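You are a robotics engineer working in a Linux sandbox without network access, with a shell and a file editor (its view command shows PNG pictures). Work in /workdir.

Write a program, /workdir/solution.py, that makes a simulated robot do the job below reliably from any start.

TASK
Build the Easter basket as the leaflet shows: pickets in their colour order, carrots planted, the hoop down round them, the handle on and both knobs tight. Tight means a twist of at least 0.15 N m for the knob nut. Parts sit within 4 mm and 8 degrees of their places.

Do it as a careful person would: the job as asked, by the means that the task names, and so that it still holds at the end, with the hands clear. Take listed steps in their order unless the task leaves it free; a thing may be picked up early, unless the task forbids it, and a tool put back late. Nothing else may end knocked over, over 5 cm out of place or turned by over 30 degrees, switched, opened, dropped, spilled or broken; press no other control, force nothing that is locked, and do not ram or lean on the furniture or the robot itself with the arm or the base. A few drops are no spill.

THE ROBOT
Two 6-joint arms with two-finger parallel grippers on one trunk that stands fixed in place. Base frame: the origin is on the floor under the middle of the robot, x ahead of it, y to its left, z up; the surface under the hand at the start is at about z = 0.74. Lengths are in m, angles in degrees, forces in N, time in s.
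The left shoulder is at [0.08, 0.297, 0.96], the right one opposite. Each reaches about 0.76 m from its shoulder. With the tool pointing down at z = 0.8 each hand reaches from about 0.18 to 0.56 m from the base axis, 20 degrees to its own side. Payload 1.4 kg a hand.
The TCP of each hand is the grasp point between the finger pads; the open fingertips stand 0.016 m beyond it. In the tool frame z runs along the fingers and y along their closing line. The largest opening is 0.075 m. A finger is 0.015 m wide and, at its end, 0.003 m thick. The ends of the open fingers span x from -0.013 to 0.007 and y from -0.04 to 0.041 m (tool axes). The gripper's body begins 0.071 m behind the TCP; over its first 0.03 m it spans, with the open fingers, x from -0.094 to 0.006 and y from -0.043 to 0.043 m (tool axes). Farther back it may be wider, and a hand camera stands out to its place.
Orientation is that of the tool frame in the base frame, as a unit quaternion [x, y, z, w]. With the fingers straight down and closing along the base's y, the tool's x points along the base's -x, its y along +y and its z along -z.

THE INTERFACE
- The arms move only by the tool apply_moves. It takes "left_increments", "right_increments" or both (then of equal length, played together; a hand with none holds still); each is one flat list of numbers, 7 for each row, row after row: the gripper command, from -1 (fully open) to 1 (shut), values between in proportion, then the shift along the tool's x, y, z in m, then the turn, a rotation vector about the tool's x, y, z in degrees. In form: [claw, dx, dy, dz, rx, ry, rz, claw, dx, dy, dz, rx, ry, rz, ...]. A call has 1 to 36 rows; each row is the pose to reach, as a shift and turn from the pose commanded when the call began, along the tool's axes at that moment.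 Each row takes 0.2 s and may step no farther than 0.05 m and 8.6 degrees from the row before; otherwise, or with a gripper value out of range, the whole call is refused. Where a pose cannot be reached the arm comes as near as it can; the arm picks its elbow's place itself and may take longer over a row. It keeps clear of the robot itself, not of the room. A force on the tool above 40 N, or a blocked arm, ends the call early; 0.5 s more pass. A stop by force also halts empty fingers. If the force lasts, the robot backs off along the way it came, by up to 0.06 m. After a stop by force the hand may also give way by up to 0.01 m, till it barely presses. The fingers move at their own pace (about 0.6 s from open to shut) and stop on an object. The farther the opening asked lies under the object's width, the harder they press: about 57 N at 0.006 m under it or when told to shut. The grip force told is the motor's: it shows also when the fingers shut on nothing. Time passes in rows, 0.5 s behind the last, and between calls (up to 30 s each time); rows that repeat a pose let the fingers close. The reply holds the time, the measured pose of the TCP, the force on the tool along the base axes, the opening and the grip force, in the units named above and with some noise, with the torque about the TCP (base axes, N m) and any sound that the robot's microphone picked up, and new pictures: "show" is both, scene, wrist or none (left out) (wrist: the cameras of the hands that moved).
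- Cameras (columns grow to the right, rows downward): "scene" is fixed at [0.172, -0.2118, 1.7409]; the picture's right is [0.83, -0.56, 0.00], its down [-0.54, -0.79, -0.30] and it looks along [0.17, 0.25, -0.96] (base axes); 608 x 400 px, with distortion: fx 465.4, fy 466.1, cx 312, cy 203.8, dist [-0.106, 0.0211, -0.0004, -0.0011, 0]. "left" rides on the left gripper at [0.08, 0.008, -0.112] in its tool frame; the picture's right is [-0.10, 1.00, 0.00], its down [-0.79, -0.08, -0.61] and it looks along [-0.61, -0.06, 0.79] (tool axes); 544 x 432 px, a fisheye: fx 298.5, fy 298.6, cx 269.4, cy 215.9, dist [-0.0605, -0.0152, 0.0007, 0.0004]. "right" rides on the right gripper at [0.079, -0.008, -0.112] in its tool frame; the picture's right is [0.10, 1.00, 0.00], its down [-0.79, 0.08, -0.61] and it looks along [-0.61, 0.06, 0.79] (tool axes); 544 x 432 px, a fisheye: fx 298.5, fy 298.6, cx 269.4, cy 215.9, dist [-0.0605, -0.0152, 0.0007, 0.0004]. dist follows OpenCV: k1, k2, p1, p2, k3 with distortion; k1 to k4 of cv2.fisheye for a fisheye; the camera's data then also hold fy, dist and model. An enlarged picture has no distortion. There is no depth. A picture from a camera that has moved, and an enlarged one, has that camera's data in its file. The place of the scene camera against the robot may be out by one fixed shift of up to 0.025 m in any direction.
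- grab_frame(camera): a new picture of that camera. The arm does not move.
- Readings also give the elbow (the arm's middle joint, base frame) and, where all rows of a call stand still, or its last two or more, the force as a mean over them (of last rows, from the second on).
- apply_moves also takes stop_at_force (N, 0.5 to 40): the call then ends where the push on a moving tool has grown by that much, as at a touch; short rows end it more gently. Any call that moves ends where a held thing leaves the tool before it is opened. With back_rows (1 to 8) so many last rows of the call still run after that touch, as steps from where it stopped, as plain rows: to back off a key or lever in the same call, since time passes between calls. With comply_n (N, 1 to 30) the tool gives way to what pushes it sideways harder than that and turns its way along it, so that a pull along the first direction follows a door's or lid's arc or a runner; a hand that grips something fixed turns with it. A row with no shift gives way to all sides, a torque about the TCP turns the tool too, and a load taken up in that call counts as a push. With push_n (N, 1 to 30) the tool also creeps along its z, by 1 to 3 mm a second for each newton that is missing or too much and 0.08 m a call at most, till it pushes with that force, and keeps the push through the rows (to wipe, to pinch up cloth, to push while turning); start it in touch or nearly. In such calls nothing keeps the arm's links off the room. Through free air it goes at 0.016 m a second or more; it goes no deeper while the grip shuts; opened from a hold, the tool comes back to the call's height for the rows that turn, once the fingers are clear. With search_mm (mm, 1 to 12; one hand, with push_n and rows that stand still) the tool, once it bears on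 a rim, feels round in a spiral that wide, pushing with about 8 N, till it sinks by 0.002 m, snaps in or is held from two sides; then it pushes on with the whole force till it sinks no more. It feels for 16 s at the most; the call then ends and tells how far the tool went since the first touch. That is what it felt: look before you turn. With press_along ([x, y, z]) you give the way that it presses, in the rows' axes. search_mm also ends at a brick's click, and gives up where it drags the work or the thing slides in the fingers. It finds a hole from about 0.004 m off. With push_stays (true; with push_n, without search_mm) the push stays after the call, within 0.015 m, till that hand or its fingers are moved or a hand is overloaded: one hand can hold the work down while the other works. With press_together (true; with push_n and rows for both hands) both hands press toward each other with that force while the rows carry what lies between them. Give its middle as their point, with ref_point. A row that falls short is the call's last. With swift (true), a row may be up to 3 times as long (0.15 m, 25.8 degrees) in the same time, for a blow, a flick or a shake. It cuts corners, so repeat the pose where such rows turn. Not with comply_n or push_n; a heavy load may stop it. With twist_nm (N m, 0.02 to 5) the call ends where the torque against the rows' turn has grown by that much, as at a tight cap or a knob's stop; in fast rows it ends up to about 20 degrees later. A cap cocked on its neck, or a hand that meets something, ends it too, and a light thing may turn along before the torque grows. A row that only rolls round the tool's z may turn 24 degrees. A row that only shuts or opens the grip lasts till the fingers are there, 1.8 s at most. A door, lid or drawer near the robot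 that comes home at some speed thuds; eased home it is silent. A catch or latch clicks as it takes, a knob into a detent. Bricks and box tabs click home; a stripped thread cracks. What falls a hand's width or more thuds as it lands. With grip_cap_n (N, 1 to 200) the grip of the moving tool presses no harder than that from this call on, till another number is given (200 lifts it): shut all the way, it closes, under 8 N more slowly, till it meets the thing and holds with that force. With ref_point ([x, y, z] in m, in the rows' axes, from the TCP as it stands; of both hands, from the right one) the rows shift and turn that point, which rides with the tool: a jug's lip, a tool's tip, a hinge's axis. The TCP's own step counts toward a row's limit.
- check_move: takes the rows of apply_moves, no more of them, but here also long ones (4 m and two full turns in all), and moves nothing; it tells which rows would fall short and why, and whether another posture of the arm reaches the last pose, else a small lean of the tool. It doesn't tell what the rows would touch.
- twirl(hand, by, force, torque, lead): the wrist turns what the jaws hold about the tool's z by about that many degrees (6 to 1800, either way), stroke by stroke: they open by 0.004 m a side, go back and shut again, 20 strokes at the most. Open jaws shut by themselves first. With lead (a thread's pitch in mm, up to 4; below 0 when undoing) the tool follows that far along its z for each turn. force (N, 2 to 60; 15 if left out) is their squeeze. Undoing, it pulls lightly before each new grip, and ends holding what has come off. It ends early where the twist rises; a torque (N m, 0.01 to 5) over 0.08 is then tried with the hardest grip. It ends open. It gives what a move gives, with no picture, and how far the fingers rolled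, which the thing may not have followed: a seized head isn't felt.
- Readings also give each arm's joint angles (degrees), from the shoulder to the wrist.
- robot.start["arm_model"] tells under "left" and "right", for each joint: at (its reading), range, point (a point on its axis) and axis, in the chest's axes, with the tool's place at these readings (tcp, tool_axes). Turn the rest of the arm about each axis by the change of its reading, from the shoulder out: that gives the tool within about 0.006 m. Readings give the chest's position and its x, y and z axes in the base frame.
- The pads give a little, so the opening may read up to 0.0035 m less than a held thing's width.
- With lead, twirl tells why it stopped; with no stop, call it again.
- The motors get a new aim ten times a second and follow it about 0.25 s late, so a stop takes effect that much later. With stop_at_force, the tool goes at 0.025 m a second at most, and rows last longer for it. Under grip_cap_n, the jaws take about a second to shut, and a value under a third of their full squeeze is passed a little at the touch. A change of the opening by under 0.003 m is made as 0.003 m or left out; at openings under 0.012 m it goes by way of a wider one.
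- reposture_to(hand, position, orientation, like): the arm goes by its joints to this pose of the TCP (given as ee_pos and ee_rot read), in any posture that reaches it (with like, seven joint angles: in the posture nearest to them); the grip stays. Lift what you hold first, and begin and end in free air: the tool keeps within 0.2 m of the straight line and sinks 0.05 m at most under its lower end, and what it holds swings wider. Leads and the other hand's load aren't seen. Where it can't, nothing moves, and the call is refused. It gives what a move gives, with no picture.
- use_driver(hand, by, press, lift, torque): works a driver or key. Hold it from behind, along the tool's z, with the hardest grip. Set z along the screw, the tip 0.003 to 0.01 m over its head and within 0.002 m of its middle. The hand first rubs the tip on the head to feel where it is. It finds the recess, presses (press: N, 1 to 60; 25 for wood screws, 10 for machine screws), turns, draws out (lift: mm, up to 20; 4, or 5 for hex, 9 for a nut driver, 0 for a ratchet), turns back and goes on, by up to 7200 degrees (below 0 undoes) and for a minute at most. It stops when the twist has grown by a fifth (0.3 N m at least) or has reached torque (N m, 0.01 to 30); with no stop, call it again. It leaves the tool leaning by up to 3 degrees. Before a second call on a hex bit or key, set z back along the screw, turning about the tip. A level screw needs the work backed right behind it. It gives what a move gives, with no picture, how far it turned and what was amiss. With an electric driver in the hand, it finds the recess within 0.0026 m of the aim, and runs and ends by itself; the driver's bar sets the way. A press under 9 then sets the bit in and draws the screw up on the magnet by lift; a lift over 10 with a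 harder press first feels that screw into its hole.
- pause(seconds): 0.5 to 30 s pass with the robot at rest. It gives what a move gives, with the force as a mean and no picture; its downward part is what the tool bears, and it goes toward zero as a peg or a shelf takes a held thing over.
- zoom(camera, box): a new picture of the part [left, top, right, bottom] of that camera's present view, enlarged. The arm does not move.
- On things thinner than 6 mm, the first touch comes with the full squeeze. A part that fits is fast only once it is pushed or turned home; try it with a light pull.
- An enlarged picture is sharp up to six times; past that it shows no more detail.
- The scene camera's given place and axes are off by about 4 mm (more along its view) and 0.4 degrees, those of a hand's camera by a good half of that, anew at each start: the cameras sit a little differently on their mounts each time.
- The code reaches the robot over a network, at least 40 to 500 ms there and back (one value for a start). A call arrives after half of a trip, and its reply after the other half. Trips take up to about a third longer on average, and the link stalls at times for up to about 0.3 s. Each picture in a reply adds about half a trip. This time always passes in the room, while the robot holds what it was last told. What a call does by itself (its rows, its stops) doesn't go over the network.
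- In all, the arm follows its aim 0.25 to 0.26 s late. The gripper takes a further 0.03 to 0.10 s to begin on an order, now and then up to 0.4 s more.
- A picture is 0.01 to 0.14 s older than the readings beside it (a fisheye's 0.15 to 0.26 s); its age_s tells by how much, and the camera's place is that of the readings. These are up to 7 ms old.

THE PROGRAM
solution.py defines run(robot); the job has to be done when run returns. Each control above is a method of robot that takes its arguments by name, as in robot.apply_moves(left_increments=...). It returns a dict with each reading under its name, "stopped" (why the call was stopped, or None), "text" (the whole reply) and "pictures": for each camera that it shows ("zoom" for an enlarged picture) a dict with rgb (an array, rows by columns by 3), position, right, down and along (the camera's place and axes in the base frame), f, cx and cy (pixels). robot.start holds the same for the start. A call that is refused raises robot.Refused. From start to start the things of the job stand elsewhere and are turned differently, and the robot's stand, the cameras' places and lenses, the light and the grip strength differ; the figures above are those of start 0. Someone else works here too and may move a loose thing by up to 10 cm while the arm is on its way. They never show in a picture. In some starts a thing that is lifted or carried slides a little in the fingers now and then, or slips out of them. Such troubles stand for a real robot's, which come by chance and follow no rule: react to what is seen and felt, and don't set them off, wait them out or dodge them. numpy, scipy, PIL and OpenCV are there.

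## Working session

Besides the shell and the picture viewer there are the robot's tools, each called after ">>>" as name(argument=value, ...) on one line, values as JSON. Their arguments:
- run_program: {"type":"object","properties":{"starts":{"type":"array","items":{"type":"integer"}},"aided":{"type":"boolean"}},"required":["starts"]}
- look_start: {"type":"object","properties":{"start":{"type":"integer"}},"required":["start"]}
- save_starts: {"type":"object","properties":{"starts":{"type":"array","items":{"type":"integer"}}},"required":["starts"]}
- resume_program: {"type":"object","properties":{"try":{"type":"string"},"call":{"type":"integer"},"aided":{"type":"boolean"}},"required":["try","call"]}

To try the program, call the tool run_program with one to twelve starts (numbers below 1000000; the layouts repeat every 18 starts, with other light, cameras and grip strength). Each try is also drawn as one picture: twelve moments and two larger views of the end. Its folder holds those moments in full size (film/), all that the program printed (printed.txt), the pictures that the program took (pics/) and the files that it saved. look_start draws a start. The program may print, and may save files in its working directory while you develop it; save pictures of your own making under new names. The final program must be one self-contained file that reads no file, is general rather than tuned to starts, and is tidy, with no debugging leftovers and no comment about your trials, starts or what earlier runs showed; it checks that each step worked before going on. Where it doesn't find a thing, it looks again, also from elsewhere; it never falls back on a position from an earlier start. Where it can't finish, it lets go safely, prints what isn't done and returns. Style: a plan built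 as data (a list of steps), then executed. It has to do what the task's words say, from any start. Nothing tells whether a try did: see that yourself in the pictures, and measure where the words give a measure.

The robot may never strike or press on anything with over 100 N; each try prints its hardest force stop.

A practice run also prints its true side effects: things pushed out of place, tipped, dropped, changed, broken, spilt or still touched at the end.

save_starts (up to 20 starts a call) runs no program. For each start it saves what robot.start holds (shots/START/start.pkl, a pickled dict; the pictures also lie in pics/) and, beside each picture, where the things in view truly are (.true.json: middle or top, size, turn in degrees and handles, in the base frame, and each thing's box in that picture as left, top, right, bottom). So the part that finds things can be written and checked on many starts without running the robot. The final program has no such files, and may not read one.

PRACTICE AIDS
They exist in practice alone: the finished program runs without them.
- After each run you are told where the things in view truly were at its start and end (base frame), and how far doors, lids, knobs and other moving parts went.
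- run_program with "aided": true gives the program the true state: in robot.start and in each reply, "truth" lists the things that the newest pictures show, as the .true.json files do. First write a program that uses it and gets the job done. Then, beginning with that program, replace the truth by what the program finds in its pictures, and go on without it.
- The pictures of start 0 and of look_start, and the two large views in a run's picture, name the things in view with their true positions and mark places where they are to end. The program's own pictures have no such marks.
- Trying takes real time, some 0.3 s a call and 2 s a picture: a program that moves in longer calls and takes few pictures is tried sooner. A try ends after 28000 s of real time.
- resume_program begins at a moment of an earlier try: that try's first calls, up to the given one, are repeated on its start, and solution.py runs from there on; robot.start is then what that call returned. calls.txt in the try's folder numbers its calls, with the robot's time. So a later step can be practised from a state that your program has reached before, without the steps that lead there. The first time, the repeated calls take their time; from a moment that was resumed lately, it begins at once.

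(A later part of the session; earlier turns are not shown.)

>>> run_program(starts=[36,19,20,21,22,24,26,27,28,30,31,34])

```text
start 36: the program ran to its end; ended at 202 s after 380 calls; force stops 0; side effects: none; picture: runs/012_start36/film.png
truly, at the start (base frame, m): basket base middle [0.502, -0.021, 0.816], turned 167.0 degrees; pink picket middle [0.472, 0.298, 0.791], turned -92.0 degrees; yellow picket middle [0.426, 0.248, 0.791], turned -92.0 degrees; blue picket middle [0.384, 0.301, 0.791], turned -92.0 degrees; lilac picket middle [0.516, 0.297, 0.791], turned -92.0 degrees; lilac picket middle [0.47, 0.246, 0.791], turned -92.0 degrees; blue picket middle [0.428, 0.3, 0.791], turned -92.0 degrees; yellow picket middle [0.382, 0.249, 0.791], turned -92.0 degrees; pink picket middle [0.514, 0.245, 0.791], turned -92.0 degrees; felt carrot middle [0.264, 0.226, 0.798], turned -96.0 degrees; felt carrot middle [0.258, 0.171, 0.798], turned -96.0 degrees; felt carrot middle [0.253, 0.115, 0.798], turned -96.0 degrees; basket hoop middle [0.487, -0.214, 0.747], turned -142.0 degrees; basket handle middle [0.332, -0.064, 0.757], turned 73.0 degrees; knob nut middle [0.299, -0.285, 0.752], turned -61.0 degrees; knob nut middle [0.382, 0.107, 0.752], turned 103.0 degrees
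truly, at the end (base frame, m): basket base middle [0.502, -0.021, 0.816], turned 167.0 degrees; pink picket middle [0.472, 0.298, 0.791], turned -92.0 degrees; yellow picket middle [0.426, 0.248, 0.791], turned -92.0 degrees; blue picket middle [0.384, 0.301, 0.791], turned -92.0 degrees; lilac picket middle [0.516, 0.297, 0.791], turned -92.0 degrees; lilac picket middle [0.47, 0.246, 0.791], turned -92.0 degrees; blue picket middle [0.428, 0.3, 0.791], turned -92.0 degrees; yellow picket middle [0.382, 0.249, 0.791], turned -92.0 degrees; pink picket middle [0.514, 0.245, 0.791], turned -92.0 degrees; felt carrot middle [0.264, 0.226, 0.798], turned -96.0 degrees; felt carrot middle [0.258, 0.171, 0.798], turned -96.0 degrees; felt carrot middle [0.253, 0.115, 0.798], turned -96.0 degrees; basket hoop middle [0.487, -0.214, 0.747], turned -142.0 degrees; basket handle middle [0.332, -0.064, 0.757], turned 73.0 degrees; knob nut middle [0.299, -0.285, 0.752], turned -61.0 degrees; knob nut middle [0.382, 0.107, 0.752], turned 103.0 degrees
2  0.1]
   [7] see l crack share 0.00 n 0 moved [0. 0. 0. 0. 0. 0.]
   [7] see l hoop share 0.55 n 369 moved [  0.1 -10.8   1.3  -0.3   0.1   0.5]
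   [22] see r right share 0.00 n 0 moved [-5.1 -1.9  4.2  0.1  0.1  0.2]
   [22] see r base share 0.91 n 179 moved [-12.9   6.   -6.3   1.6   3.1   0.6]
   [22] see r rack share 0.91 n 123 moved [-1.1 -0.  -2.  -0.2  0.2  0.2]
   [22] see r crack share 0.90 n 128 moved [ 0.1 -0.1  0.6 -0.1  0.  -0.1]
   [22] see r hoop share 0.71 n 387 moved [ 1.7 -3.5 -2.   0.2 -0.1  0.8]
   [24] see r right share 0.00 n 0 moved [-4.7 -1.5  3.9  0.1  0.1  0. ]
   [24] see r base share 0.88 n 331 moved [ 3.2 -1.   2.   0.3 -0.  -0.1]
   [24] see r rack share 0.91 n 60 moved [-0.5 -0.1  0.1 -0.   0.   0. ]
   [24] see r crack share 1.00 n 139 moved [ 0.2 -0.3  1.  -0.2 -0.  -0. ]
   [24] see r hoop share 0.60 n 189 moved [ 3.  -9.   1.4 -0.3 -0.1  0.8]
   [26] see r right share 0.00 n 0 moved [-4.7 -1.7  3.8  0.2  0.  -0. ]
   [26] see r base share 0.89 n 537 moved [ 4.8  2.2  0.5  0.4 -0.7 -0.1]
   [26] see r rack share 0.88 n 139 moved [-1.3 -0.7 -0.5 -0.2  0.2  0.1]
   [26] see r crack share 0.00 n 0 moved [0. 0. 0. 0. 0. 0.]
   [26] see r hoop share 0.00 n 0 moved [0. 0. 0. 0. 0. 0.]
0 0 0.76    0.15!   0.18!   0.18!   0.15!   0.15!   0.15!
0 0 0.85    0.15!   0.21!   0.15!   0.15!   0.15!   0.15!
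0 0 0.97     0.15    0.15    0.15    0.15    0.15    0.15
0 -20 0.76    0.15!   0.15!   0.15!   0.15!    0.15    0.15
0 -20 0.85    0.15!   0.18!   0.15!   0.15!   0.15!   0.15!
0 -20 0.97     0.15    0.18    0.15    0.15    0.15    None
0 20 0.76    0.27!   0.27!   0.27!   0.27!   0.27!   0.27!
0 20 0.85    0.15!   0.24!   0.18!   0.15!   0.15!   0.15!
0 20 0.97     0.15   0.18!    0.15    0.15    0.15    0.15
80 0 0.76    0.21!   0.21!   0.21!   0.21!   0.21!   0.21!
80 0 0.85    0.18!   0.18!   0.18!   0.18!   0.18!   0.18!
80 0 0.97     0.15   0.15!    0.15    0.15    0.15    None
-60 0 0.76    0.21!   0.21!   0.21!   0.21!    0.21    None
-60 0 0.85    0.18!   0.18!   0.18!   0.18!    0.21    None
-60 0 0.97     0.15   0.15!    0.15    0.15    0.21    None
{'stopped': None, 'text': "right hand would fall short: row 2 (row 2: the arm would meet the robot's body; short by 0.015 m and 0.0 degrees; no clear posture reaches the last pose from here)", 'right hand would fall short': "row 2 (row 2: the arm would meet the robot's body; short by 0.015 m and 0.0 degrees; no clear posture reaches the last pose from here)", 'pictures': {}}

start 19: the program ran to its end; ended at 59 s after 38 calls; force stops 0; side effects: none; picture: runs/012_start19/film.png
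truly, at the start (base frame, m): basket base middle [0.449, -0.079, 0.816], turned -141.0 degrees; pink picket middle [0.477, 0.19, 0.791], turned -95.0 degrees; yellow picket middle [0.428, 0.142, 0.791], turned -95.0 degrees; blue picket middle [0.389, 0.197, 0.791], turned -95.0 degrees; lilac picket middle [0.52, 0.186, 0.791], turned -95.0 degrees; lilac picket middle [0.472, 0.138, 0.791], turned -95.0 degrees; blue picket middle [0.433, 0.194, 0.791], turned -95.0 degrees; yellow picket middle [0.384, 0.146, 0.791], turned -95.0 degrees; pink picket middle [0.516, 0.134, 0.791], turned -95.0 degrees; felt carrot middle [0.269, 0.158, 0.798], turned -92.0 degrees; felt carrot middle [0.267, 0.102, 0.798], turned -92.0 degrees; felt carrot middle [0.264, 0.047, 0.798], turned -92.0 degrees; basket hoop middle [0.456, -0.267, 0.747], turned -11.0 degrees; basket handle middle [0.295, -0.088, 0.757], turned -88.0 degrees; knob nut middle [0.236, -0.224, 0.752], turned -138.0 degrees; knob nut middle [0.351, -0.377, 0.752], turned -172.0 degrees
truly, at the end (base frame, m): basket base middle [0.449, -0.079, 0.816], turned -141.0 degrees; pink picket middle [0.477, 0.19, 0.791], turned -95.0 degrees; yellow picket middle [0.428, 0.142, 0.791], turned -95.0 degrees; blue picket middle [0.389, 0.197, 0.791], turned -95.0 degrees; lilac picket middle [0.52, 0.186, 0.791], turned -95.0 degrees; lilac picket middle [0.472, 0.138, 0.791], turned -95.0 degrees; blue picket middle [0.433, 0.194, 0.791], turned -95.0 degrees; yellow picket middle [0.384, 0.146, 0.791], turned -95.0 degrees; pink picket middle [0.516, 0.134, 0.791], turned -95.0 degrees; felt carrot middle [0.269, 0.158, 0.798], turned -92.0 degrees; felt carrot middle [0.267, 0.102, 0.798], turned -92.0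 degrees; felt carrot middle [0.264, 0.047, 0.798], turned -92.0 degrees; basket hoop middle [0.456, -0.267, 0.747], turned -11.0 degrees; basket handle middle [0.295, -0.088, 0.757], turned -88.0 degrees; knob nut middle [0.236, -0.224, 0.752], turned -138.0 degrees; knob nut middle [0.351, -0.377, 0.752], turned -172.0 degrees
   [3] see l left share 0.00 n 0 moved [-2.8  0.7  2.4  0.  -0.3  0. ]
   [3] see l base share 0.71 n 455 moved [-18.6   6.9  -2.3   0.2   2.5  -2. ]
   [3] see l rack share 0.99 n 116 moved [-8.8 -6.6 -8.6 -1.2  2.3 -2.3]
   [3] see l crack share 0.91 n 119 moved [-4.5  0.  -1.4  0.3  0.  -1.8]
   [3] see l hoop share 0.37 n 329 moved [-1.1 -7.8  7.1 -0.8 -0.6 -0.9]
   [5] see l left share 0.00 n 0 moved [-2.6  0.4  2.4  0.1 -0.3  0.1]
   [5] see l base share 0.90 n 244 moved [ 3.6  0.6  5.2 -0.2 -0.4 -0.5]
   [5] see l rack share 0.94 n 49 moved [ 0.8  2.8  1.1  0.2 -0.   0. ]
   [5] see l crack share 0.94 n 111 moved [-1.6  0.6 -0.4 -0.2 -0.3 -0.1]
   [5] see l hoop share 0.41 n 120 moved [ 2.2 -6.5 -2.8  0.5 -0.  -3.7]
   [7] see l left share 0.00 n 0 moved [-2.5  0.6  1.9  0.1 -0.2  0.1]
   [7] see l base share 0.88 n 577 moved [ 4.6 -1.8  0.1 -0.2 -0.3  0. ]
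   [7] see l rack share 0.00 n 0 moved [0. 0. 0. 0. 0. 0.]
   [7] see l crack share 0.00 n 0 moved [0. 0. 0. 0. 0. 0.]
   [7] see l hoop share 0.00 n 0 moved [0. 0. 0. 0. 0. 0.]
   [16] see r right share 0.98 n 99 moved [ 3.  -0.  -1.   0.2  0.  -0.1]
   [16] see r base share 0.96 n 204 moved [15.9 17.2 17.4  3.  -3.5 -0.2]
   [16] see r rack share 0.90 n 129 moved [ 0.7  0.1 -0.2  0.1 -0.2 -0. ]
   [16] see r crack share 0.97 n 142 moved [ 0.3  0.   0.7 -0.2  0.1  0. ]
   [16] see r hoop share 0.99 n 392 moved [-0.9 -3.1 -1.2  0.1  0.1 -0.4]
   [18] see r right share 0.97 n 99 moved [ 0.1  0.  -0.   0.1  0.  -0. ]
   [18] see r base share 0.79 n 314 moved [ 2.8  6.7 -3.3  0.3 -0.6 -0.3]
   [18] see r rack share 1.00 n 40 moved [-2.3  0.3  2.4  0.3  0.1  0.4]
   [18] see r crack share 0.92 n 121 moved [-1.1 -0.8  1.7 -0.3 -0.1 -0.2]
   [18] see r hoop share 0.80 n 367 moved [ 0.4  0.1 -2.7  0.4 -0.1  0. ]
   [20] see r right share 1.00 n 99 moved [ 0.   0.  -0.1  0.   0.1 -0. ]
   [20] see r base share 0.96 n 543 moved [ 4.  -3.3  1.2 -0.6 -0.6  0.1]
   [20] see r rack share 0.91 n 136 moved [-0.2 -0.3 -0.7 -0.1  0.1  0. ]
   [20] see r crack share 0.99 n 65 moved [ 0.1 -0.4  0.8 -0.1  0.  -0.1]
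   [20] see r hoop share 0.94 n 350 moved [ 1.1  0.5 -2.1  0.3 -0.   0.1]

start 20: the program ran to its end; ended at 57 s after 35 calls; force stops 0; side effects: none; picture: runs/012_start20/film.png
truly, at the start (base frame, m): basket base middle [0.41, -0.078, 0.816], turned 100.0 degrees; pink picket middle [0.504, 0.174, 0.791], turned -83.0 degrees; yellow picket middle [0.467, 0.117, 0.791], turned -83.0 degrees; blue picket middle [0.417, 0.163, 0.791], turned -83.0 degrees; lilac picket middle [0.548, 0.18, 0.791], turned -83.0 degrees; lilac picket middle [0.511, 0.123, 0.791], turned -83.0 degrees; blue picket middle [0.461, 0.169, 0.791], turned -83.0 degrees; yellow picket middle [0.423, 0.112, 0.791], turned -83.0 degrees; pink picket middle [0.554, 0.128, 0.791], turned -83.0 degrees; felt carrot middle [0.21, 0.152, 0.798], turned -86.0 degrees; felt carrot middle [0.214, 0.096, 0.798], turned -86.0 degrees; felt carrot middle [0.217, 0.04, 0.798], turned -86.0 degrees; basket hoop middle [0.447, -0.302, 0.747], turned -171.0 degrees; basket handle middle [0.216, -0.133, 0.757], turned 66.0 degrees; knob nut middle [0.537, -0.027, 0.752], turned 85.0 degrees; knob nut middle [0.241, -0.36, 0.752], turned 80.0 degrees
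truly, at the end (base frame, m): basket base middle [0.41, -0.078, 0.816], turned 100.0 degrees; pink picket middle [0.504, 0.174, 0.791], turned -83.0 degrees; yellow picket middle [0.467, 0.117, 0.791], turned -83.0 degrees; blue picket middle [0.417, 0.163, 0.791], turned -83.0 degrees; lilac picket middle [0.548, 0.18, 0.791], turned -83.0 degrees; lilac picket middle [0.511, 0.123, 0.791], turned -83.0 degrees; blue picket middle [0.461, 0.169, 0.791], turned -83.0 degrees; yellow picket middle [0.423, 0.112, 0.791], turned -83.0 degrees; pink picket middle [0.554, 0.128, 0.791], turned -83.0 degrees; felt carrot middle [0.21, 0.152, 0.798], turned -86.0 degrees; felt carrot middle [0.214, 0.096, 0.798], turned -86.0 degrees; felt carrot middle [0.217, 0.04, 0.798], turned -86.0 degrees; basket hoop middle [0.447, -0.302, 0.747], turned -171.0 degrees; basket handle middle [0.216, -0.133, 0.757], turned 66.0 degrees; knob nut middle [0.537, -0.027, 0.752], turned 85.0 degrees; knob nut middle [0.241, -0.36, 0.752], turned 80.0 degrees
   [3] see l left share 1.00 n 99 moved [-0.8 -0.9  1.7 -0.  -0.   0.1]
   [3] see l base share 0.00 n 0 moved [0. 0. 0. 0. 0. 0.]
   [3] see l rack share 0.00 n 0 moved [0. 0. 0. 0. 0. 0.]
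   [3] see l crack share 0.00 n 0 moved [0. 0. 0. 0. 0. 0.]
   [3] see l hoop share 0.00 n 0 moved [0. 0. 0. 0. 0. 0.]
   [5] see l left share 0.97 n 99 moved [-0.   0.   0.1  0.1 -0.1  0.1]
   [5] see l base share 0.00 n 0 moved [0. 0. 0. 0. 0. 0.]
   [5] see l rack share 0.00 n 0 moved [0. 0. 0. 0. 0. 0.]
   [5] see l crack share 0.00 n 0 moved [0. 0. 0. 0. 0. 0.]
   [5] see l hoop share 0.00 n 0 moved [0. 0. 0. 0. 0. 0.]
   [7] see l left share 0.99 n 99 moved [-0.   0.  -0.  -0.  -0.   0.1]
   [7] see l base share 0.00 n 0 moved [0. 0. 0. 0. 0. 0.]
   [7] see l rack share 0.00 n 0 moved [0. 0. 0. 0. 0. 0.]
   [7] see l crack share 0.00 n 0 moved [0. 0. 0. 0. 0. 0.]
   [7] see l hoop share 0.00 n 0 moved [0. 0. 0. 0. 0. 0.]
   [16] see r right share 0.99 n 99 moved [-1.1 -2.6 -1.4  0.2 -0.1  0. ]
   [16] see r base share 0.93 n 481 moved [ -0.1 -11.   -3.6  -2.2   0.4   0.8]
   [16] see r rack share 0.95 n 104 moved [ 0.3 -0.8 -1.1 -0.2  0.2  0.3]
   [16] see r crack share 1.00 n 142 moved [ 0.9  0.   0.6 -0.1  0.1 -0.2]
   [16] see r hoop share 0.81 n 306 moved [ 4.6 -3.1 -3.2  0.3 -0.   0.4]
   [18] see r right share 0.98 n 99 moved [ 0. -0. -0.  0. -0.  0.]
   [18] see r base share 0.98 n 459 moved [ 2.8 -0.9  5.3  0.3 -0.1 -0.3]
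   [18] see r rack share 0.97 n 41 moved [-0.5  0.3 -0.  -0.   0.   0.2]
   [18] see r crack share 1.00 n 139 moved [-0.   0.   0.8 -0.1  0.1  0.1]
   [18] see r hoop share 0.68 n 363 moved [ 0.2  0.5 -2.2  0.2  0.1  0. ]
   [20] see r right share 0.96 n 99 moved [-0.  -0.   0.1  0.   0.  -0. ]
   [20] see r base share 0.92 n 545 moved [ 2.   1.3 -4.1  0.4 -0.4 -0.3]
   [20] see r rack share 0.96 n 120 moved [-0.3  0.4 -0.9 -0.1  0.2 -0.1]
   [20] see r crack share 0.00 n 0 moved [0. 0. 0. 0. 0. 0.]
   [20] see r hoop share 0.75 n 300 moved [-1.1  0.  -1.8  0.2  0.  -0.2]

start 21: the program ran to its end; ended at 59 s after 38 calls; force stops 0; side effects: none; picture: runs/012_start21/film.png
truly, at the start (base frame, m): basket base middle [0.428, -0.063, 0.816], turned -88.0 degrees; pink picket middle [0.467, 0.14, 0.791], turned -99.0 degrees; yellow picket middle [0.415, 0.095, 0.791], turned -99.0 degrees; blue picket middle [0.38, 0.153, 0.791], turned -99.0 degrees; lilac picket middle [0.51, 0.133, 0.791], turned -99.0 degrees; lilac picket middle [0.459, 0.089, 0.791], turned -99.0 degrees; blue picket middle [0.423, 0.147, 0.791], turned -99.0 degrees; yellow picket middle [0.372, 0.102, 0.791], turned -99.0 degrees; pink picket middle [0.502, 0.082, 0.791], turned -99.0 degrees; felt carrot middle [0.262, 0.07, 0.798], turned -95.0 degrees; felt carrot middle [0.258, 0.015, 0.798], turned -95.0 degrees; felt carrot middle [0.253, -0.041, 0.798], turned -95.0 degrees; basket hoop middle [0.461, -0.304, 0.747], turned 125.0 degrees; basket handle middle [0.208, 0.219, 0.757], turned -89.0 degrees; knob nut middle [0.529, -0.163, 0.752], turned -40.0 degrees; knob nut middle [0.226, -0.172, 0.752], turned 103.0 degrees
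truly, at the end (base frame, m): basket base middle [0.428, -0.063, 0.816], turned -88.0 degrees; pink picket middle [0.467, 0.14, 0.791], turned -99.0 degrees; yellow picket middle [0.415, 0.095, 0.791], turned -99.0 degrees; blue picket middle [0.38, 0.153, 0.791], turned -99.0 degrees; lilac picket middle [0.51, 0.133, 0.791], turned -99.0 degrees; lilac picket middle [0.459, 0.089, 0.791], turned -99.0 degrees; blue picket middle [0.423, 0.147, 0.791], turned -99.0 degrees; yellow picket middle [0.372, 0.102, 0.791], turned -99.0 degrees; pink picket middle [0.502, 0.082, 0.791], turned -99.0 degrees; felt carrot middle [0.262, 0.07, 0.798], turned -95.0 degrees; felt carrot middle [0.258, 0.015, 0.798], turned -95.0 degrees; felt carrot middle [0.253, -0.041, 0.798], turned -95.0 degrees; basket hoop middle [0.461, -0.304, 0.747], turned 125.0 degrees; basket handle middle [0.208, 0.219, 0.757], turned -89.0 degrees; knob nut middle [0.529, -0.163, 0.752], turned -40.0 degrees; knob nut middle [0.226, -0.172, 0.752], turned 103.0 degrees
   [3] see l left share 0.91 n 99 moved [-0.8  0.7 -0.3  0.   0.1 -0.1]
   [3] see l base share 0.79 n 534 moved [12.1 -3.9  5.3  4.2 -0.5 -3.4]
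   [3] see l rack share 0.98 n 116 moved [-3.4  0.  -0.8 -0.1 -0.1 -0.1]
   [3] see l crack share 0.96 n 123 moved [-1.8 -4.3  0.9 -0.2  0.   0. ]
   [3] see l hoop share 0.59 n 256 moved [12.7 -4.7  0.8 -0.  -0.1 -0.4]
   [5] see l left share 0.98 n 99 moved [-0.1 -0.   0.   0.  -0.  -0. ]
   [5] see l base share 0.81 n 316 moved [12.5  3.3  6.4  0.3 -1.9 -0.1]
   [5] see l rack share 0.99 n 117 moved [-1.6  2.3  2.1  0.3  0.2  0.4]
   [5] see l crack share 1.00 n 119 moved [ 0.7  0.6  1.1 -0.4  0.   0.1]
   [5] see l hoop share 0.80 n 121 moved [ 9.9 -1.   0.3 -0.  -0.   0.8]
   [7] see l left share 0.98 n 99 moved [-0.  0. -0.  0.  0.  0.]
   [7] see l base share 0.90 n 531 moved [-3.3  4.7 -4.5  0.6  0.5  0.4]
   [7] see l rack share 0.88 n 117 moved [-0.9 -0.4  0.6  0.1  0.1  0.1]
   [7] see l crack share 0.95 n 21 moved [ 0.3 -0.2  0.6 -0.1 -0.   0.1]
   [7] see l hoop share 0.61 n 333 moved [ 1.2 -1.1  1.8 -0.1 -0.3 -0.3]
   [19] see r right share 0.00 n 0 moved [-0.3  1.1  3.4 -0.2  0.2  0.1]
   [19] see r base share 0.95 n 334 moved [-3.7  5.5 -2.9  0.4  1.6 -2.1]
   [19] see r rack share 0.96 n 103 moved [ 1.  -0.3 -2.2 -0.6  0.2 -0.2]
   [19] see r crack share 1.00 n 140 moved [ 0.2  0.6  0.  -0.1  0.2  0. ]
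   [19] see r hoop share 0.69 n 225 moved [-7.   0.7 -3.9  0.3  0.3 -0.1]
   [21] see r right share 0.00 n 0 moved [-0.7  1.1  3.8  0.2 -0.  -0.1]
   [21] see r base share 0.89 n 358 moved [-2.2 -1.3  3.   0.   0.6 -0. ]
   [21] see r rack share 0.88 n 59 moved [ 0.6 -0.2 -1.3 -0.2  0.  -0.1]
   [21] see r crack share 1.00 n 127 moved [ 0.3  0.2  1.1 -0.3  0.   0. ]
   [21] see r hoop share 0.57 n 387 moved [-1.8  0.2 -0.7  0.1  0.1 -0.3]
   [23] see r right share 0.00 n 0 moved [-0.3  1.2  3.5  0.   0.1 -0.2]
   [23] see r base share 0.90 n 548 moved [ 0.6  6.4 -1.3  0.8  0.2 -0.2]
   [23] see r rack share 0.00 n 0 moved [0. 0. 0. 0. 0. 0.]
   [23] see r crack share 0.00 n 0 moved [0. 0. 0. 0. 0. 0.]
   [23] see r hoop share 0.00 n 0 moved [0. 0. 0. 0. 0. 0.]

start 22: the program ran to its end; ended at 57 s after 38 calls; force stops 0; side effects: none; picture: runs/012_start22/film.png
truly, at the start (base frame, m): basket base middle [0.549, 0.055, 0.816], turned -81.0 degrees; pink picket middle [0.566, 0.301, 0.791], turned -89.0 degrees; yellow picket middle [0.523, 0.248, 0.791], turned -89.0 degrees; blue picket middle [0.478, 0.3, 0.791], turned -89.0 degrees; lilac picket middle [0.61, 0.302, 0.791], turned -89.0 degrees; lilac picket middle [0.567, 0.249, 0.791], turned -89.0 degrees; blue picket middle [0.522, 0.3, 0.791], turned -89.0 degrees; yellow picket middle [0.479, 0.248, 0.791], turned -89.0 degrees; pink picket middle [0.611, 0.25, 0.791], turned -89.0 degrees; felt carrot middle [0.355, 0.264, 0.798], turned -100.0 degrees; felt carrot middle [0.345, 0.209, 0.798], turned -100.0 degrees; felt carrot middle [0.336, 0.153, 0.798], turned -100.0 degrees; basket hoop middle [0.45, -0.167, 0.747], turned 72.0 degrees; basket handle middle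 [0.421, 0.102, 0.757], turned -91.0 degrees; knob nut middle [0.638, -0.08, 0.752], turned 84.0 degrees; knob nut middle [0.334, 0.047, 0.752], turned 33.0 degrees
truly, at the end (base frame, m): basket base middle [0.549, 0.055, 0.816], turned -81.0 degrees; pink picket middle [0.566, 0.301, 0.791], turned -89.0 degrees; yellow picket middle [0.523, 0.248, 0.791], turned -89.0 degrees; blue picket middle [0.478, 0.3, 0.791], turned -89.0 degrees; lilac picket middle [0.61, 0.302, 0.791], turned -89.0 degrees; lilac picket middle [0.567, 0.249, 0.791], turned -89.0 degrees; blue picket middle [0.522, 0.3, 0.791], turned -89.0 degrees; yellow picket middle [0.479, 0.248, 0.791], turned -89.0 degrees; pink picket middle [0.611, 0.25, 0.791], turned -89.0 degrees; felt carrot middle [0.355, 0.264, 0.798], turned -100.0 degrees; felt carrot middle [0.345, 0.209, 0.798], turned -100.0 degrees; felt carrot middle [0.336, 0.153, 0.798], turned -100.0 degrees; basket hoop middle [0.45, -0.167, 0.747], turned 72.0 degrees; basket handle middle [0.392, 0.053, 0.757], turned -92.0 degrees; knob nut middle [0.638, -0.08, 0.752], turned 84.0 degrees; knob nut middle [0.334, 0.047, 0.752], turned 33.0 degrees
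   [3] see l left share 0.00 n 0 moved [-0.   0.5  4.6 -0.   0.2  0.2]
   [3] see l base share 0.99 n 48 moved [ 7.3  9.3 18.8  0.5 -2.9  0.2]
   [3] see l rack share 0.95 n 93 moved [ 3.2  1.8 -1.9 -0.4 -1.4 -0.2]
   [3] see l crack share 0.97 n 114 moved [-1.5 -0.8 -3.9  1.1  0.3 -0. ]
   [3] see l hoop share 0.78 n 370 moved [ 2.2  4.1 -6.2  0.3 -1.   0.7]
   [5] see l left share 0.00 n 0 moved [-0.7  0.4  3.9 -0.   0.1  0.2]
   [5] see l base share 0.78 n 155 moved [ 7.  -6.2 -0.5 -0.2 -0.3 -0.6]
   [5] see l rack share 0.96 n 69 moved [-0.7  0.2 -1.7 -0.4  0.1  0.3]
   [5] see l crack share 1.00 n 106 moved [ 0.8  0.4  0.3 -0.2  0.1  0.4]
   [5] see l hoop share 0.84 n 122 moved [-3.1 -4.7 -2.   0.1 -0.2  0.4]
   [7] see l left share 0.00 n 0 moved [-0.7  0.6  4.1 -0.1  0.1  0.2]
   [7] see l base share 0.93 n 479 moved [ 1.7  5.3  1.9  0.6 -0.5 -0.3]
   [7] see l rack share 0.00 n 0 moved [0. 0. 0. 0. 0. 0.]
   [7] see l crack share 0.00 n 0 moved [0. 0. 0. 0. 0. 0.]
   [7] see l hoop share 0.00 n 0 moved [0. 0. 0. 0. 0. 0.]
   [25] see r right share 0.94 n 99 moved [ 1.1  0.2 -0.4  0.2 -0.  -0.1]
   [25] see r base share 0.90 n 186 moved [-0.6 14.9 -3.6  0.4  0.6 -1.2]
   [25] see r rack share 0.89 n 114 moved [-1.9 -2.1  2.   0.3  0.1 -0. ]
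   [25] see r crack share 0.93 n 134 moved [ 1.4 -0.8  1.2 -0.  -0.  -0. ]
   [25] see r hoop share 0.88 n 278 moved [-0.6 -1.2  1.   0.   0.1  0. ]
   [27] see r right share 0.97 n 99 moved [-0.   0.   0.   0.1  0.  -0. ]
   [27] see r base share 0.75 n 166 moved [-0.2 -1.9  7.8  0.4  0.5 -0.2]
   [27] see r rack share 0.00 n 0 moved [0. 0. 0. 0. 0. 0.]
   [27] see r crack share 1.00 n 77 moved [ 0.2  0.1  0.2 -0.2  0.   0.3]
   [27] see r hoop share 0.92 n 240 moved [ 0.   1.3  2.  -0.1  0.3 -0.3]
   [29] see r right share 1.00 n 99 moved [-0.  -0.  -0.1  0.  -0.  -0. ]
   [29] see r base share 0.91 n 534 moved [ 1.6  3.  -1.4  0.4 -0.1 -0.4]
   [29] see r rack share 0.88 n 116 moved [ 0.3  0.2 -0.4 -0.1  0.1 -0. ]
   [29] see r crack share 0.94 n 115 moved [ 0.  -0.1  0.1  0.  -0.  -0.2]
   [29] see r hoop share 0.92 n 375 moved [ 0.6 -0.7 -0.5  0.1 -0.1 -0. ]

start 24: the program ran to its end; ended at 65 s after 38 calls; force stops 0; side effects: none; picture: runs/012_start24/film.png
truly, at the start (base frame, m): basket base middle [0.533, -0.023, 0.816], turned -105.0 degrees; pink picket middle [0.531, 0.203, 0.791], turned -92.0 degrees; yellow picket middle [0.486, 0.153, 0.791], turned -92.0 degrees; blue picket middle [0.443, 0.206, 0.791], turned -92.0 degrees; lilac picket middle [0.575, 0.202, 0.791], turned -92.0 degrees; lilac picket middle [0.53, 0.151, 0.791], turned -92.0 degrees; blue picket middle [0.487, 0.205, 0.791], turned -92.0 degrees; yellow picket middle [0.442, 0.154, 0.791], turned -92.0 degrees; pink picket middle [0.574, 0.15, 0.791], turned -92.0 degrees; felt carrot middle [0.37, 0.109, 0.798], turned -99.0 degrees; felt carrot middle [0.361, 0.053, 0.798], turned -99.0 degrees; felt carrot middle [0.353, -0.002, 0.798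], turned -99.0 degrees; basket hoop middle [0.477, -0.276, 0.747], turned -12.0 degrees; basket handle middle [0.426, -0.387, 0.757], turned -2.0 degrees; knob nut middle [0.343, -0.17, 0.752], turned -134.0 degrees; knob nut middle [0.409, -0.085, 0.752], turned -32.0 degrees
truly, at the end (base frame, m): basket base middle [0.536, -0.027, 0.816], turned -103.0 degrees; pink picket middle [0.531, 0.203, 0.791], turned -92.0 degrees; yellow picket middle [0.486, 0.153, 0.791], turned -92.0 degrees; blue picket middle [0.443, 0.206, 0.791], turned -92.0 degrees; lilac picket middle [0.575, 0.202, 0.791], turned -92.0 degrees; lilac picket middle [0.53, 0.151, 0.791], turned -92.0 degrees; blue picket middle [0.487, 0.205, 0.791], turned -92.0 degrees; yellow picket middle [0.442, 0.154, 0.791], turned -92.0 degrees; pink picket middle [0.574, 0.15, 0.791], turned -92.0 degrees; felt carrot middle [0.37, 0.109, 0.798], turned -99.0 degrees; felt carrot middle [0.361, 0.053, 0.798], turned -99.0 degrees; felt carrot middle [0.353, -0.002, 0.798], turned -99.0 degrees; basket hoop middle [0.477, -0.276, 0.747], turned -12.0 degrees; basket handle middle [0.426, -0.387, 0.757], turned -2.0 degrees; knob nut middle [0.343, -0.17, 0.752], turned -134.0 degrees; knob nut middle [0.409, -0.085, 0.752], turned -32.0 degrees
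   [3] see l left share 0.99 n 99 moved [-2.   0.6  2.2  0.1  0.1  0.1]
   [3] see l base share 0.00 n 0 moved [0. 0. 0. 0. 0. 0.]
   [3] see l rack share 0.00 n 0 moved [0. 0. 0. 0. 0. 0.]
   [3] see l crack share 0.00 n 0 moved [0. 0. 0. 0. 0. 0.]
   [3] see l hoop share 0.00 n 0 moved [0. 0. 0. 0. 0. 0.]
   [5] see l left share 1.00 n 99 moved [ 0.  -0.  -0.1  0.1  0.   0. ]
   [5] see l base share 0.00 n 0 moved [0. 0. 0. 0. 0. 0.]
   [5] see l rack share 0.00 n 0 moved [0. 0. 0. 0. 0. 0.]
   [5] see l crack share 0.00 n 0 moved [0. 0. 0. 0. 0. 0.]
   [5] see l hoop share 0.00 n 0 moved [0. 0. 0. 0. 0. 0.]
   [7] see l left share 1.00 n 99 moved [ 0.   0.  -0.   0.1  0.1  0. ]
   [7] see l base share 0.00 n 0 moved [0. 0. 0. 0. 0. 0.]
   [7] see l rack share 0.00 n 0 moved [0. 0. 0. 0. 0. 0.]
   [7] see l crack share 0.00 n 0 moved [0. 0. 0. 0. 0. 0.]
   [7] see l hoop share 0.00 n 0 moved [0. 0. 0. 0. 0. 0.]
   [19] see r right share 0.98 n 99 moved [ 0.5 -1.2 -1.4  0.3 -0.1 -0. ]
   [19] see r base share 0.92 n 88 moved [ 3.1  9.5 -4.7  1.  -0.1  1.1]
   [19] see r rack share 0.90 n 84 moved [-6.9 -2.6  3.6  1.3  1.   2. ]
   [19] see r crack share 1.00 n 104 moved [ 2.4  0.9 -1.3  0.4 -0.4  0.8]
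   [19] see r hoop share 0.79 n 329 moved [ 2.4 -2.2  6.  -0.8 -0.3  0.4]
   [21] see r right share 0.97 n 99 moved [ 0.  -0.   0.   0.1  0.  -0.1]
   [21] see r base share 0.81 n 245 moved [ 3.1 -1.1  3.2 -0.2 -0.7 -0.3]
   [21] see r rack share 0.00 n 0 moved [0. 0. 0. 0. 0. 0.]
   [21] see r crack share 1.00 n 89 moved [ 0.8 -0.7  0.8 -0.   0.   0.2]
   [21] see r hoop share 0.68 n 323 moved [-1.8 -1.5  1.9 -0.3  0.1 -0.2]
   [23] see r right share 0.98 n 99 moved [-0.  -0.  -0.   0.1 -0.   0. ]
   [23] see r base share 0.92 n 484 moved [ 0.1 -2.8 -2.  -0.6  0.  -0.2]
   [23] see r rack share 0.91 n 128 moved [ 0.9  0.3 -1.  -0.1  0.1 -0.4]
   [23] see r crack share 1.00 n 139 moved [ 0.1 -0.   0.6 -0.1 -0.  -0.1]
   [23] see r hoop share 0.77 n 389 moved [ 0.9 -0.6 -0.9  0.1  0.  -0.1]

start 26: the program crashed; ended at 7 s after 3 calls; force stops 0; side effects: none; picture: runs/012_start26/film.png
truly, at the start (base frame, m): basket base middle [0.491, 0.006, 0.816], turned 77.0 degrees; pink picket middle [0.516, 0.252, 0.791], turned -90.0 degrees; yellow picket middle [0.472, 0.2, 0.791], turned -90.0 degrees; blue picket middle [0.428, 0.252, 0.791], turned -90.0 degrees; lilac picket middle [0.56, 0.252, 0.791], turned -90.0 degrees; lilac picket middle [0.516, 0.2, 0.791], turned -90.0 degrees; blue picket middle [0.472, 0.252, 0.791], turned -90.0 degrees; yellow picket middle [0.428, 0.2, 0.791], turned -90.0 degrees; pink picket middle [0.56, 0.2, 0.791], turned -90.0 degrees; felt carrot middle [0.363, 0.224, 0.798], turned -90.0 degrees; felt carrot middle [0.363, 0.168, 0.798], turned -90.0 degrees; felt carrot middle [0.363, 0.112, 0.798], turned -90.0 degrees; basket hoop middle [0.448, -0.224, 0.747], turned 96.0 degrees; basket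 handle middle [0.36, -0.05, 0.757], turned -92.0 degrees; knob nut middle [0.285, 0.11, 0.752], turned 67.0 degrees; knob nut middle [0.304, -0.141, 0.752], turned -101.0 degrees
truly, at the end (base frame, m): basket base middle [0.491, 0.006, 0.816], turned 77.0 degrees; pink picket middle [0.516, 0.252, 0.791], turned -90.0 degrees; yellow picket middle [0.472, 0.2, 0.791], turned -90.0 degrees; blue picket middle [0.428, 0.252, 0.791], turned -90.0 degrees; lilac picket middle [0.56, 0.252, 0.791], turned -90.0 degrees; lilac picket middle [0.516, 0.2, 0.791], turned -90.0 degrees; blue picket middle [0.472, 0.252, 0.791], turned -90.0 degrees; yellow picket middle [0.428, 0.2, 0.791], turned -90.0 degrees; pink picket middle [0.56, 0.2, 0.791], turned -90.0 degrees; felt carrot middle [0.363, 0.224, 0.798], turned -90.0 degrees; felt carrot middle [0.363, 0.168, 0.798], turned -90.0 degrees; felt carrot middle [0.363, 0.112, 0.798], turned -90.0 degrees; basket hoop middle [0.448, -0.224, 0.747], turned 96.0 degrees; basket handle middle [0.36, -0.05, 0.757], turned -92.0 degrees; knob nut middle [0.285, 0.11, 0.752], turned 67.0 degrees; knob nut middle [0.304, -0.141, 0.752], turned -101.0 degrees
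   [3] see l left share 0.00 n 0 moved [ 1.2 -0.1  3.6  0.2  0.2 -0. ]
   [3] see l base share 0.88 n 272 moved [ 10.1   9.3 -25.1   3.3  -1.1   0.8]
   [3] see l rack share 0.77 n 131 moved [-1.2  5.3  5.6  1.   0.4  0.3]
   [3] see l crack share 0.99 n 116 moved [-0.9 -0.9  1.7 -0.3  0.1  0.6]
   [3] see l hoop share 0.61 n 378 moved [19.2  5.7 -0.6  0.2  0.2  0.9]
Traceback (most recent call last):
  File "solution.py", line 1068, in run
    h.travel(shift(x, side * y, .97) @ grasp_frame(side * yaw, tilt)); v = pic(h, 'lookout'); cell.measure_fingers(v)
    ~~~~~~~~^^^^^^^^^^^^^^^^^^^^^^^^^^^^^^^^^^^^^^^^^^^^^^^^^^^^^^^^^
  File "solution.py", line 903, in travel
    path = self.route(target, opening)
  File "solution.py", line 899, in route
    raise Trouble("no free way")
<run_path>.Trouble: no free way

start 27: the program ran to its end; ended at 59 s after 38 calls; force stops 0; side effects: none; picture: runs/012_start27/film.png
truly, at the start (base frame, m): basket base middle [0.551, 0.002, 0.816], turned 164.0 degrees; pink picket middle [0.594, 0.229, 0.791], turned -93.0 degrees; yellow picket middle [0.547, 0.179, 0.791], turned -93.0 degrees; blue picket middle [0.506, 0.233, 0.791], turned -93.0 degrees; lilac picket middle [0.638, 0.227, 0.791], turned -93.0 degrees; lilac picket middle [0.591, 0.177, 0.791], turned -93.0 degrees; blue picket middle [0.55, 0.231, 0.791], turned -93.0 degrees; yellow picket middle [0.503, 0.181, 0.791], turned -93.0 degrees; pink picket middle [0.635, 0.175, 0.791], turned -93.0 degrees; felt carrot middle [0.387, 0.233, 0.798], turned -105.0 degrees; felt carrot middle [0.372, 0.178, 0.798], turned -105.0 degrees; felt carrot middle [0.358, 0.124, 0.798], turned -105.0 degrees; basket hoop middle [0.586, -0.237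, 0.747], turned 77.0 degrees; basket handle middle [0.385, -0.017, 0.757], turned -96.0 degrees; knob nut middle [0.412, -0.232, 0.752], turned 147.0 degrees; knob nut middle [0.294, -0.177, 0.752], turned -81.0 degrees
truly, at the end (base frame, m): basket base middle [0.551, 0.002, 0.816], turned 164.0 degrees; pink picket middle [0.594, 0.229, 0.791], turned -93.0 degrees; yellow picket middle [0.547, 0.179, 0.791], turned -93.0 degrees; blue picket middle [0.506, 0.233, 0.791], turned -93.0 degrees; lilac picket middle [0.638, 0.227, 0.791], turned -93.0 degrees; lilac picket middle [0.591, 0.177, 0.791], turned -93.0 degrees; blue picket middle [0.55, 0.231, 0.791], turned -93.0 degrees; yellow picket middle [0.503, 0.181, 0.791], turned -93.0 degrees; pink picket middle [0.635, 0.175, 0.791], turned -93.0 degrees; felt carrot middle [0.387, 0.233, 0.798], turned -105.0 degrees; felt carrot middle [0.372, 0.178, 0.798], turned -105.0 degrees; felt carrot middle [0.358, 0.124, 0.798], turned -105.0 degrees; basket hoop middle [0.586, -0.237, 0.747], turned 77.0 degrees; basket handle middle [0.385, -0.017, 0.757], turned -96.0 degrees; knob nut middle [0.412, -0.232, 0.752], turned 147.0 degrees; knob nut middle [0.294, -0.177, 0.752], turned -81.0 degrees
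   [3] see l left share 1.00 n 99 moved [-2.1  0.7 -0.8 -0.2  0.1  0.2]
   [3] see l base share 0.95 n 41 moved [ 3.5 -2.4 12.2 -2.  -1.   0.4]
   [3] see l rack share 0.85 n 105 moved [ 0.3  1.2 -4.1  0.  -0.   0.8]
   [3] see l crack share 1.00 n 111 moved [ 0.2 -1.5  0.9 -0.3 -0.2  0.5]
   [3] see l hoop share 0.52 n 321 moved [ 1.2 -9.6 -0.3  0.1  0.  -1.7]
   [5] see l left share 1.00 n 99 moved [ 0.  -0.   0.1  0.1  0.1  0. ]
   [5] see l base share 0.89 n 210 moved [-2.8 -4.4  3.3 -0.2 -0.3  0.8]
   [5] see l rack share 0.95 n 40 moved [-0.1 -0.5 -1.3 -0.4 -0.1  0.1]
   [5] see l crack share 1.00 n 107 moved [-0.5 -0.3  0.7 -0.3 -0.  -0.1]
   [5] see l hoop share 0.00 n 0 moved [0. 0. 0. 0. 0. 0.]
   [7] see l left share 0.95 n 99 moved [-0.1 -0.1  0.1  0.1  0.1  0.1]
   [7] see l base share 0.95 n 457 moved [ 4.   2.1 -1.   0.4 -0.4  0.2]
   [7] see l rack share 0.99 n 118 moved [-0.1  0.5 -0.4 -0.   0.1  0.1]
   [7] see l crack share 1.00 n 43 moved [-0.  -0.   1.1 -0.2  0.1 -0.1]
   [7] see l hoop share 0.36 n 374 moved [ -8.9 -10.4  -2.3  -0.   -0.5   1.2]
   [22] see r right share 1.00 n 99 moved [-0.1  0.1 -1.8  0.   0.  -0. ]
   [22] see r base share 1.00 n 70 moved [17.   8.   9.4  1.5 -1.9 -1.8]
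   [22] see r rack share 0.92 n 90 moved [-1.9 -0.2  0.5 -0.1 -0.2  0.4]
   [22] see r crack share 0.99 n 139 moved [ 4.1 -1.6  2.5  0.3 -0.  -0. ]
   [22] see r hoop share 0.60 n 178 moved [-2.6 -0.5 -0.3 -0.1 -0.2 -3.7]
   [24] see r right share 0.99 n 99 moved [ 0.  0. -0.  0.  0.  0.]
   [24] see r base share 0.74 n 222 moved [-5.   6.6  1.   1.   0.3  0.2]
   [24] see r rack share 0.00 n 0 moved [0. 0. 0. 0. 0. 0.]
   [24] see r crack share 1.00 n 69 moved [-0.2 -0.2  1.4 -0.2  0.2 -0.1]
   [24] see r hoop share 0.57 n 170 moved [ -9.2 -13.2  -8.5   1.2  -0.7  -2.1]
   [26] see r right share 0.99 n 99 moved [-0.   0.  -0.   0.1 -0.   0. ]
   [26] see r base share 0.92 n 530 moved [ 4.4  1.8  1.1  0.3 -0.6 -0.3]
   [26] see r rack share 0.94 n 101 moved [-0.4 -0.1 -0.8 -0.2  0.2  0. ]
   [26] see r crack share 0.91 n 121 moved [-0.4  0.6 -0.1  0.1  0.  -0.2]
   [26] see r hoop share 0.72 n 350 moved [-1.9  4.8 -0.2  0.1  0.  -0.2]

start 28: the program crashed; ended at 6 s after 3 calls; force stops 0; side effects: none; picture: runs/012_start28/film.png
truly, at the start (base frame, m): basket base middle [0.545, 0.052, 0.816], turned -57.0 degrees; pink picket middle [0.604, 0.276, 0.791], turned -105.0 degrees; yellow picket middle [0.548, 0.237, 0.791], turned -105.0 degrees; blue picket middle [0.519, 0.298, 0.791], turned -105.0 degrees; lilac picket middle [0.647, 0.264, 0.791], turned -105.0 degrees; lilac picket middle [0.591, 0.225, 0.791], turned -105.0 degrees; blue picket middle [0.562, 0.287, 0.791], turned -105.0 degrees; yellow picket middle [0.506, 0.248, 0.791], turned -105.0 degrees; pink picket middle [0.633, 0.214, 0.791], turned -105.0 degrees; felt carrot middle [0.359, 0.303, 0.798], turned -83.0 degrees; felt carrot middle [0.366, 0.247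, 0.798], turned -83.0 degrees; felt carrot middle [0.372, 0.192, 0.798], turned -83.0 degrees; basket hoop middle [0.575, -0.202, 0.747], turned 50.0 degrees; basket handle middle [0.389, -0.004, 0.757], turned 73.0 degrees; knob nut middle [0.307, -0.196, 0.752], turned 85.0 degrees; knob nut middle [0.411, -0.13, 0.752], turned -145.0 degrees
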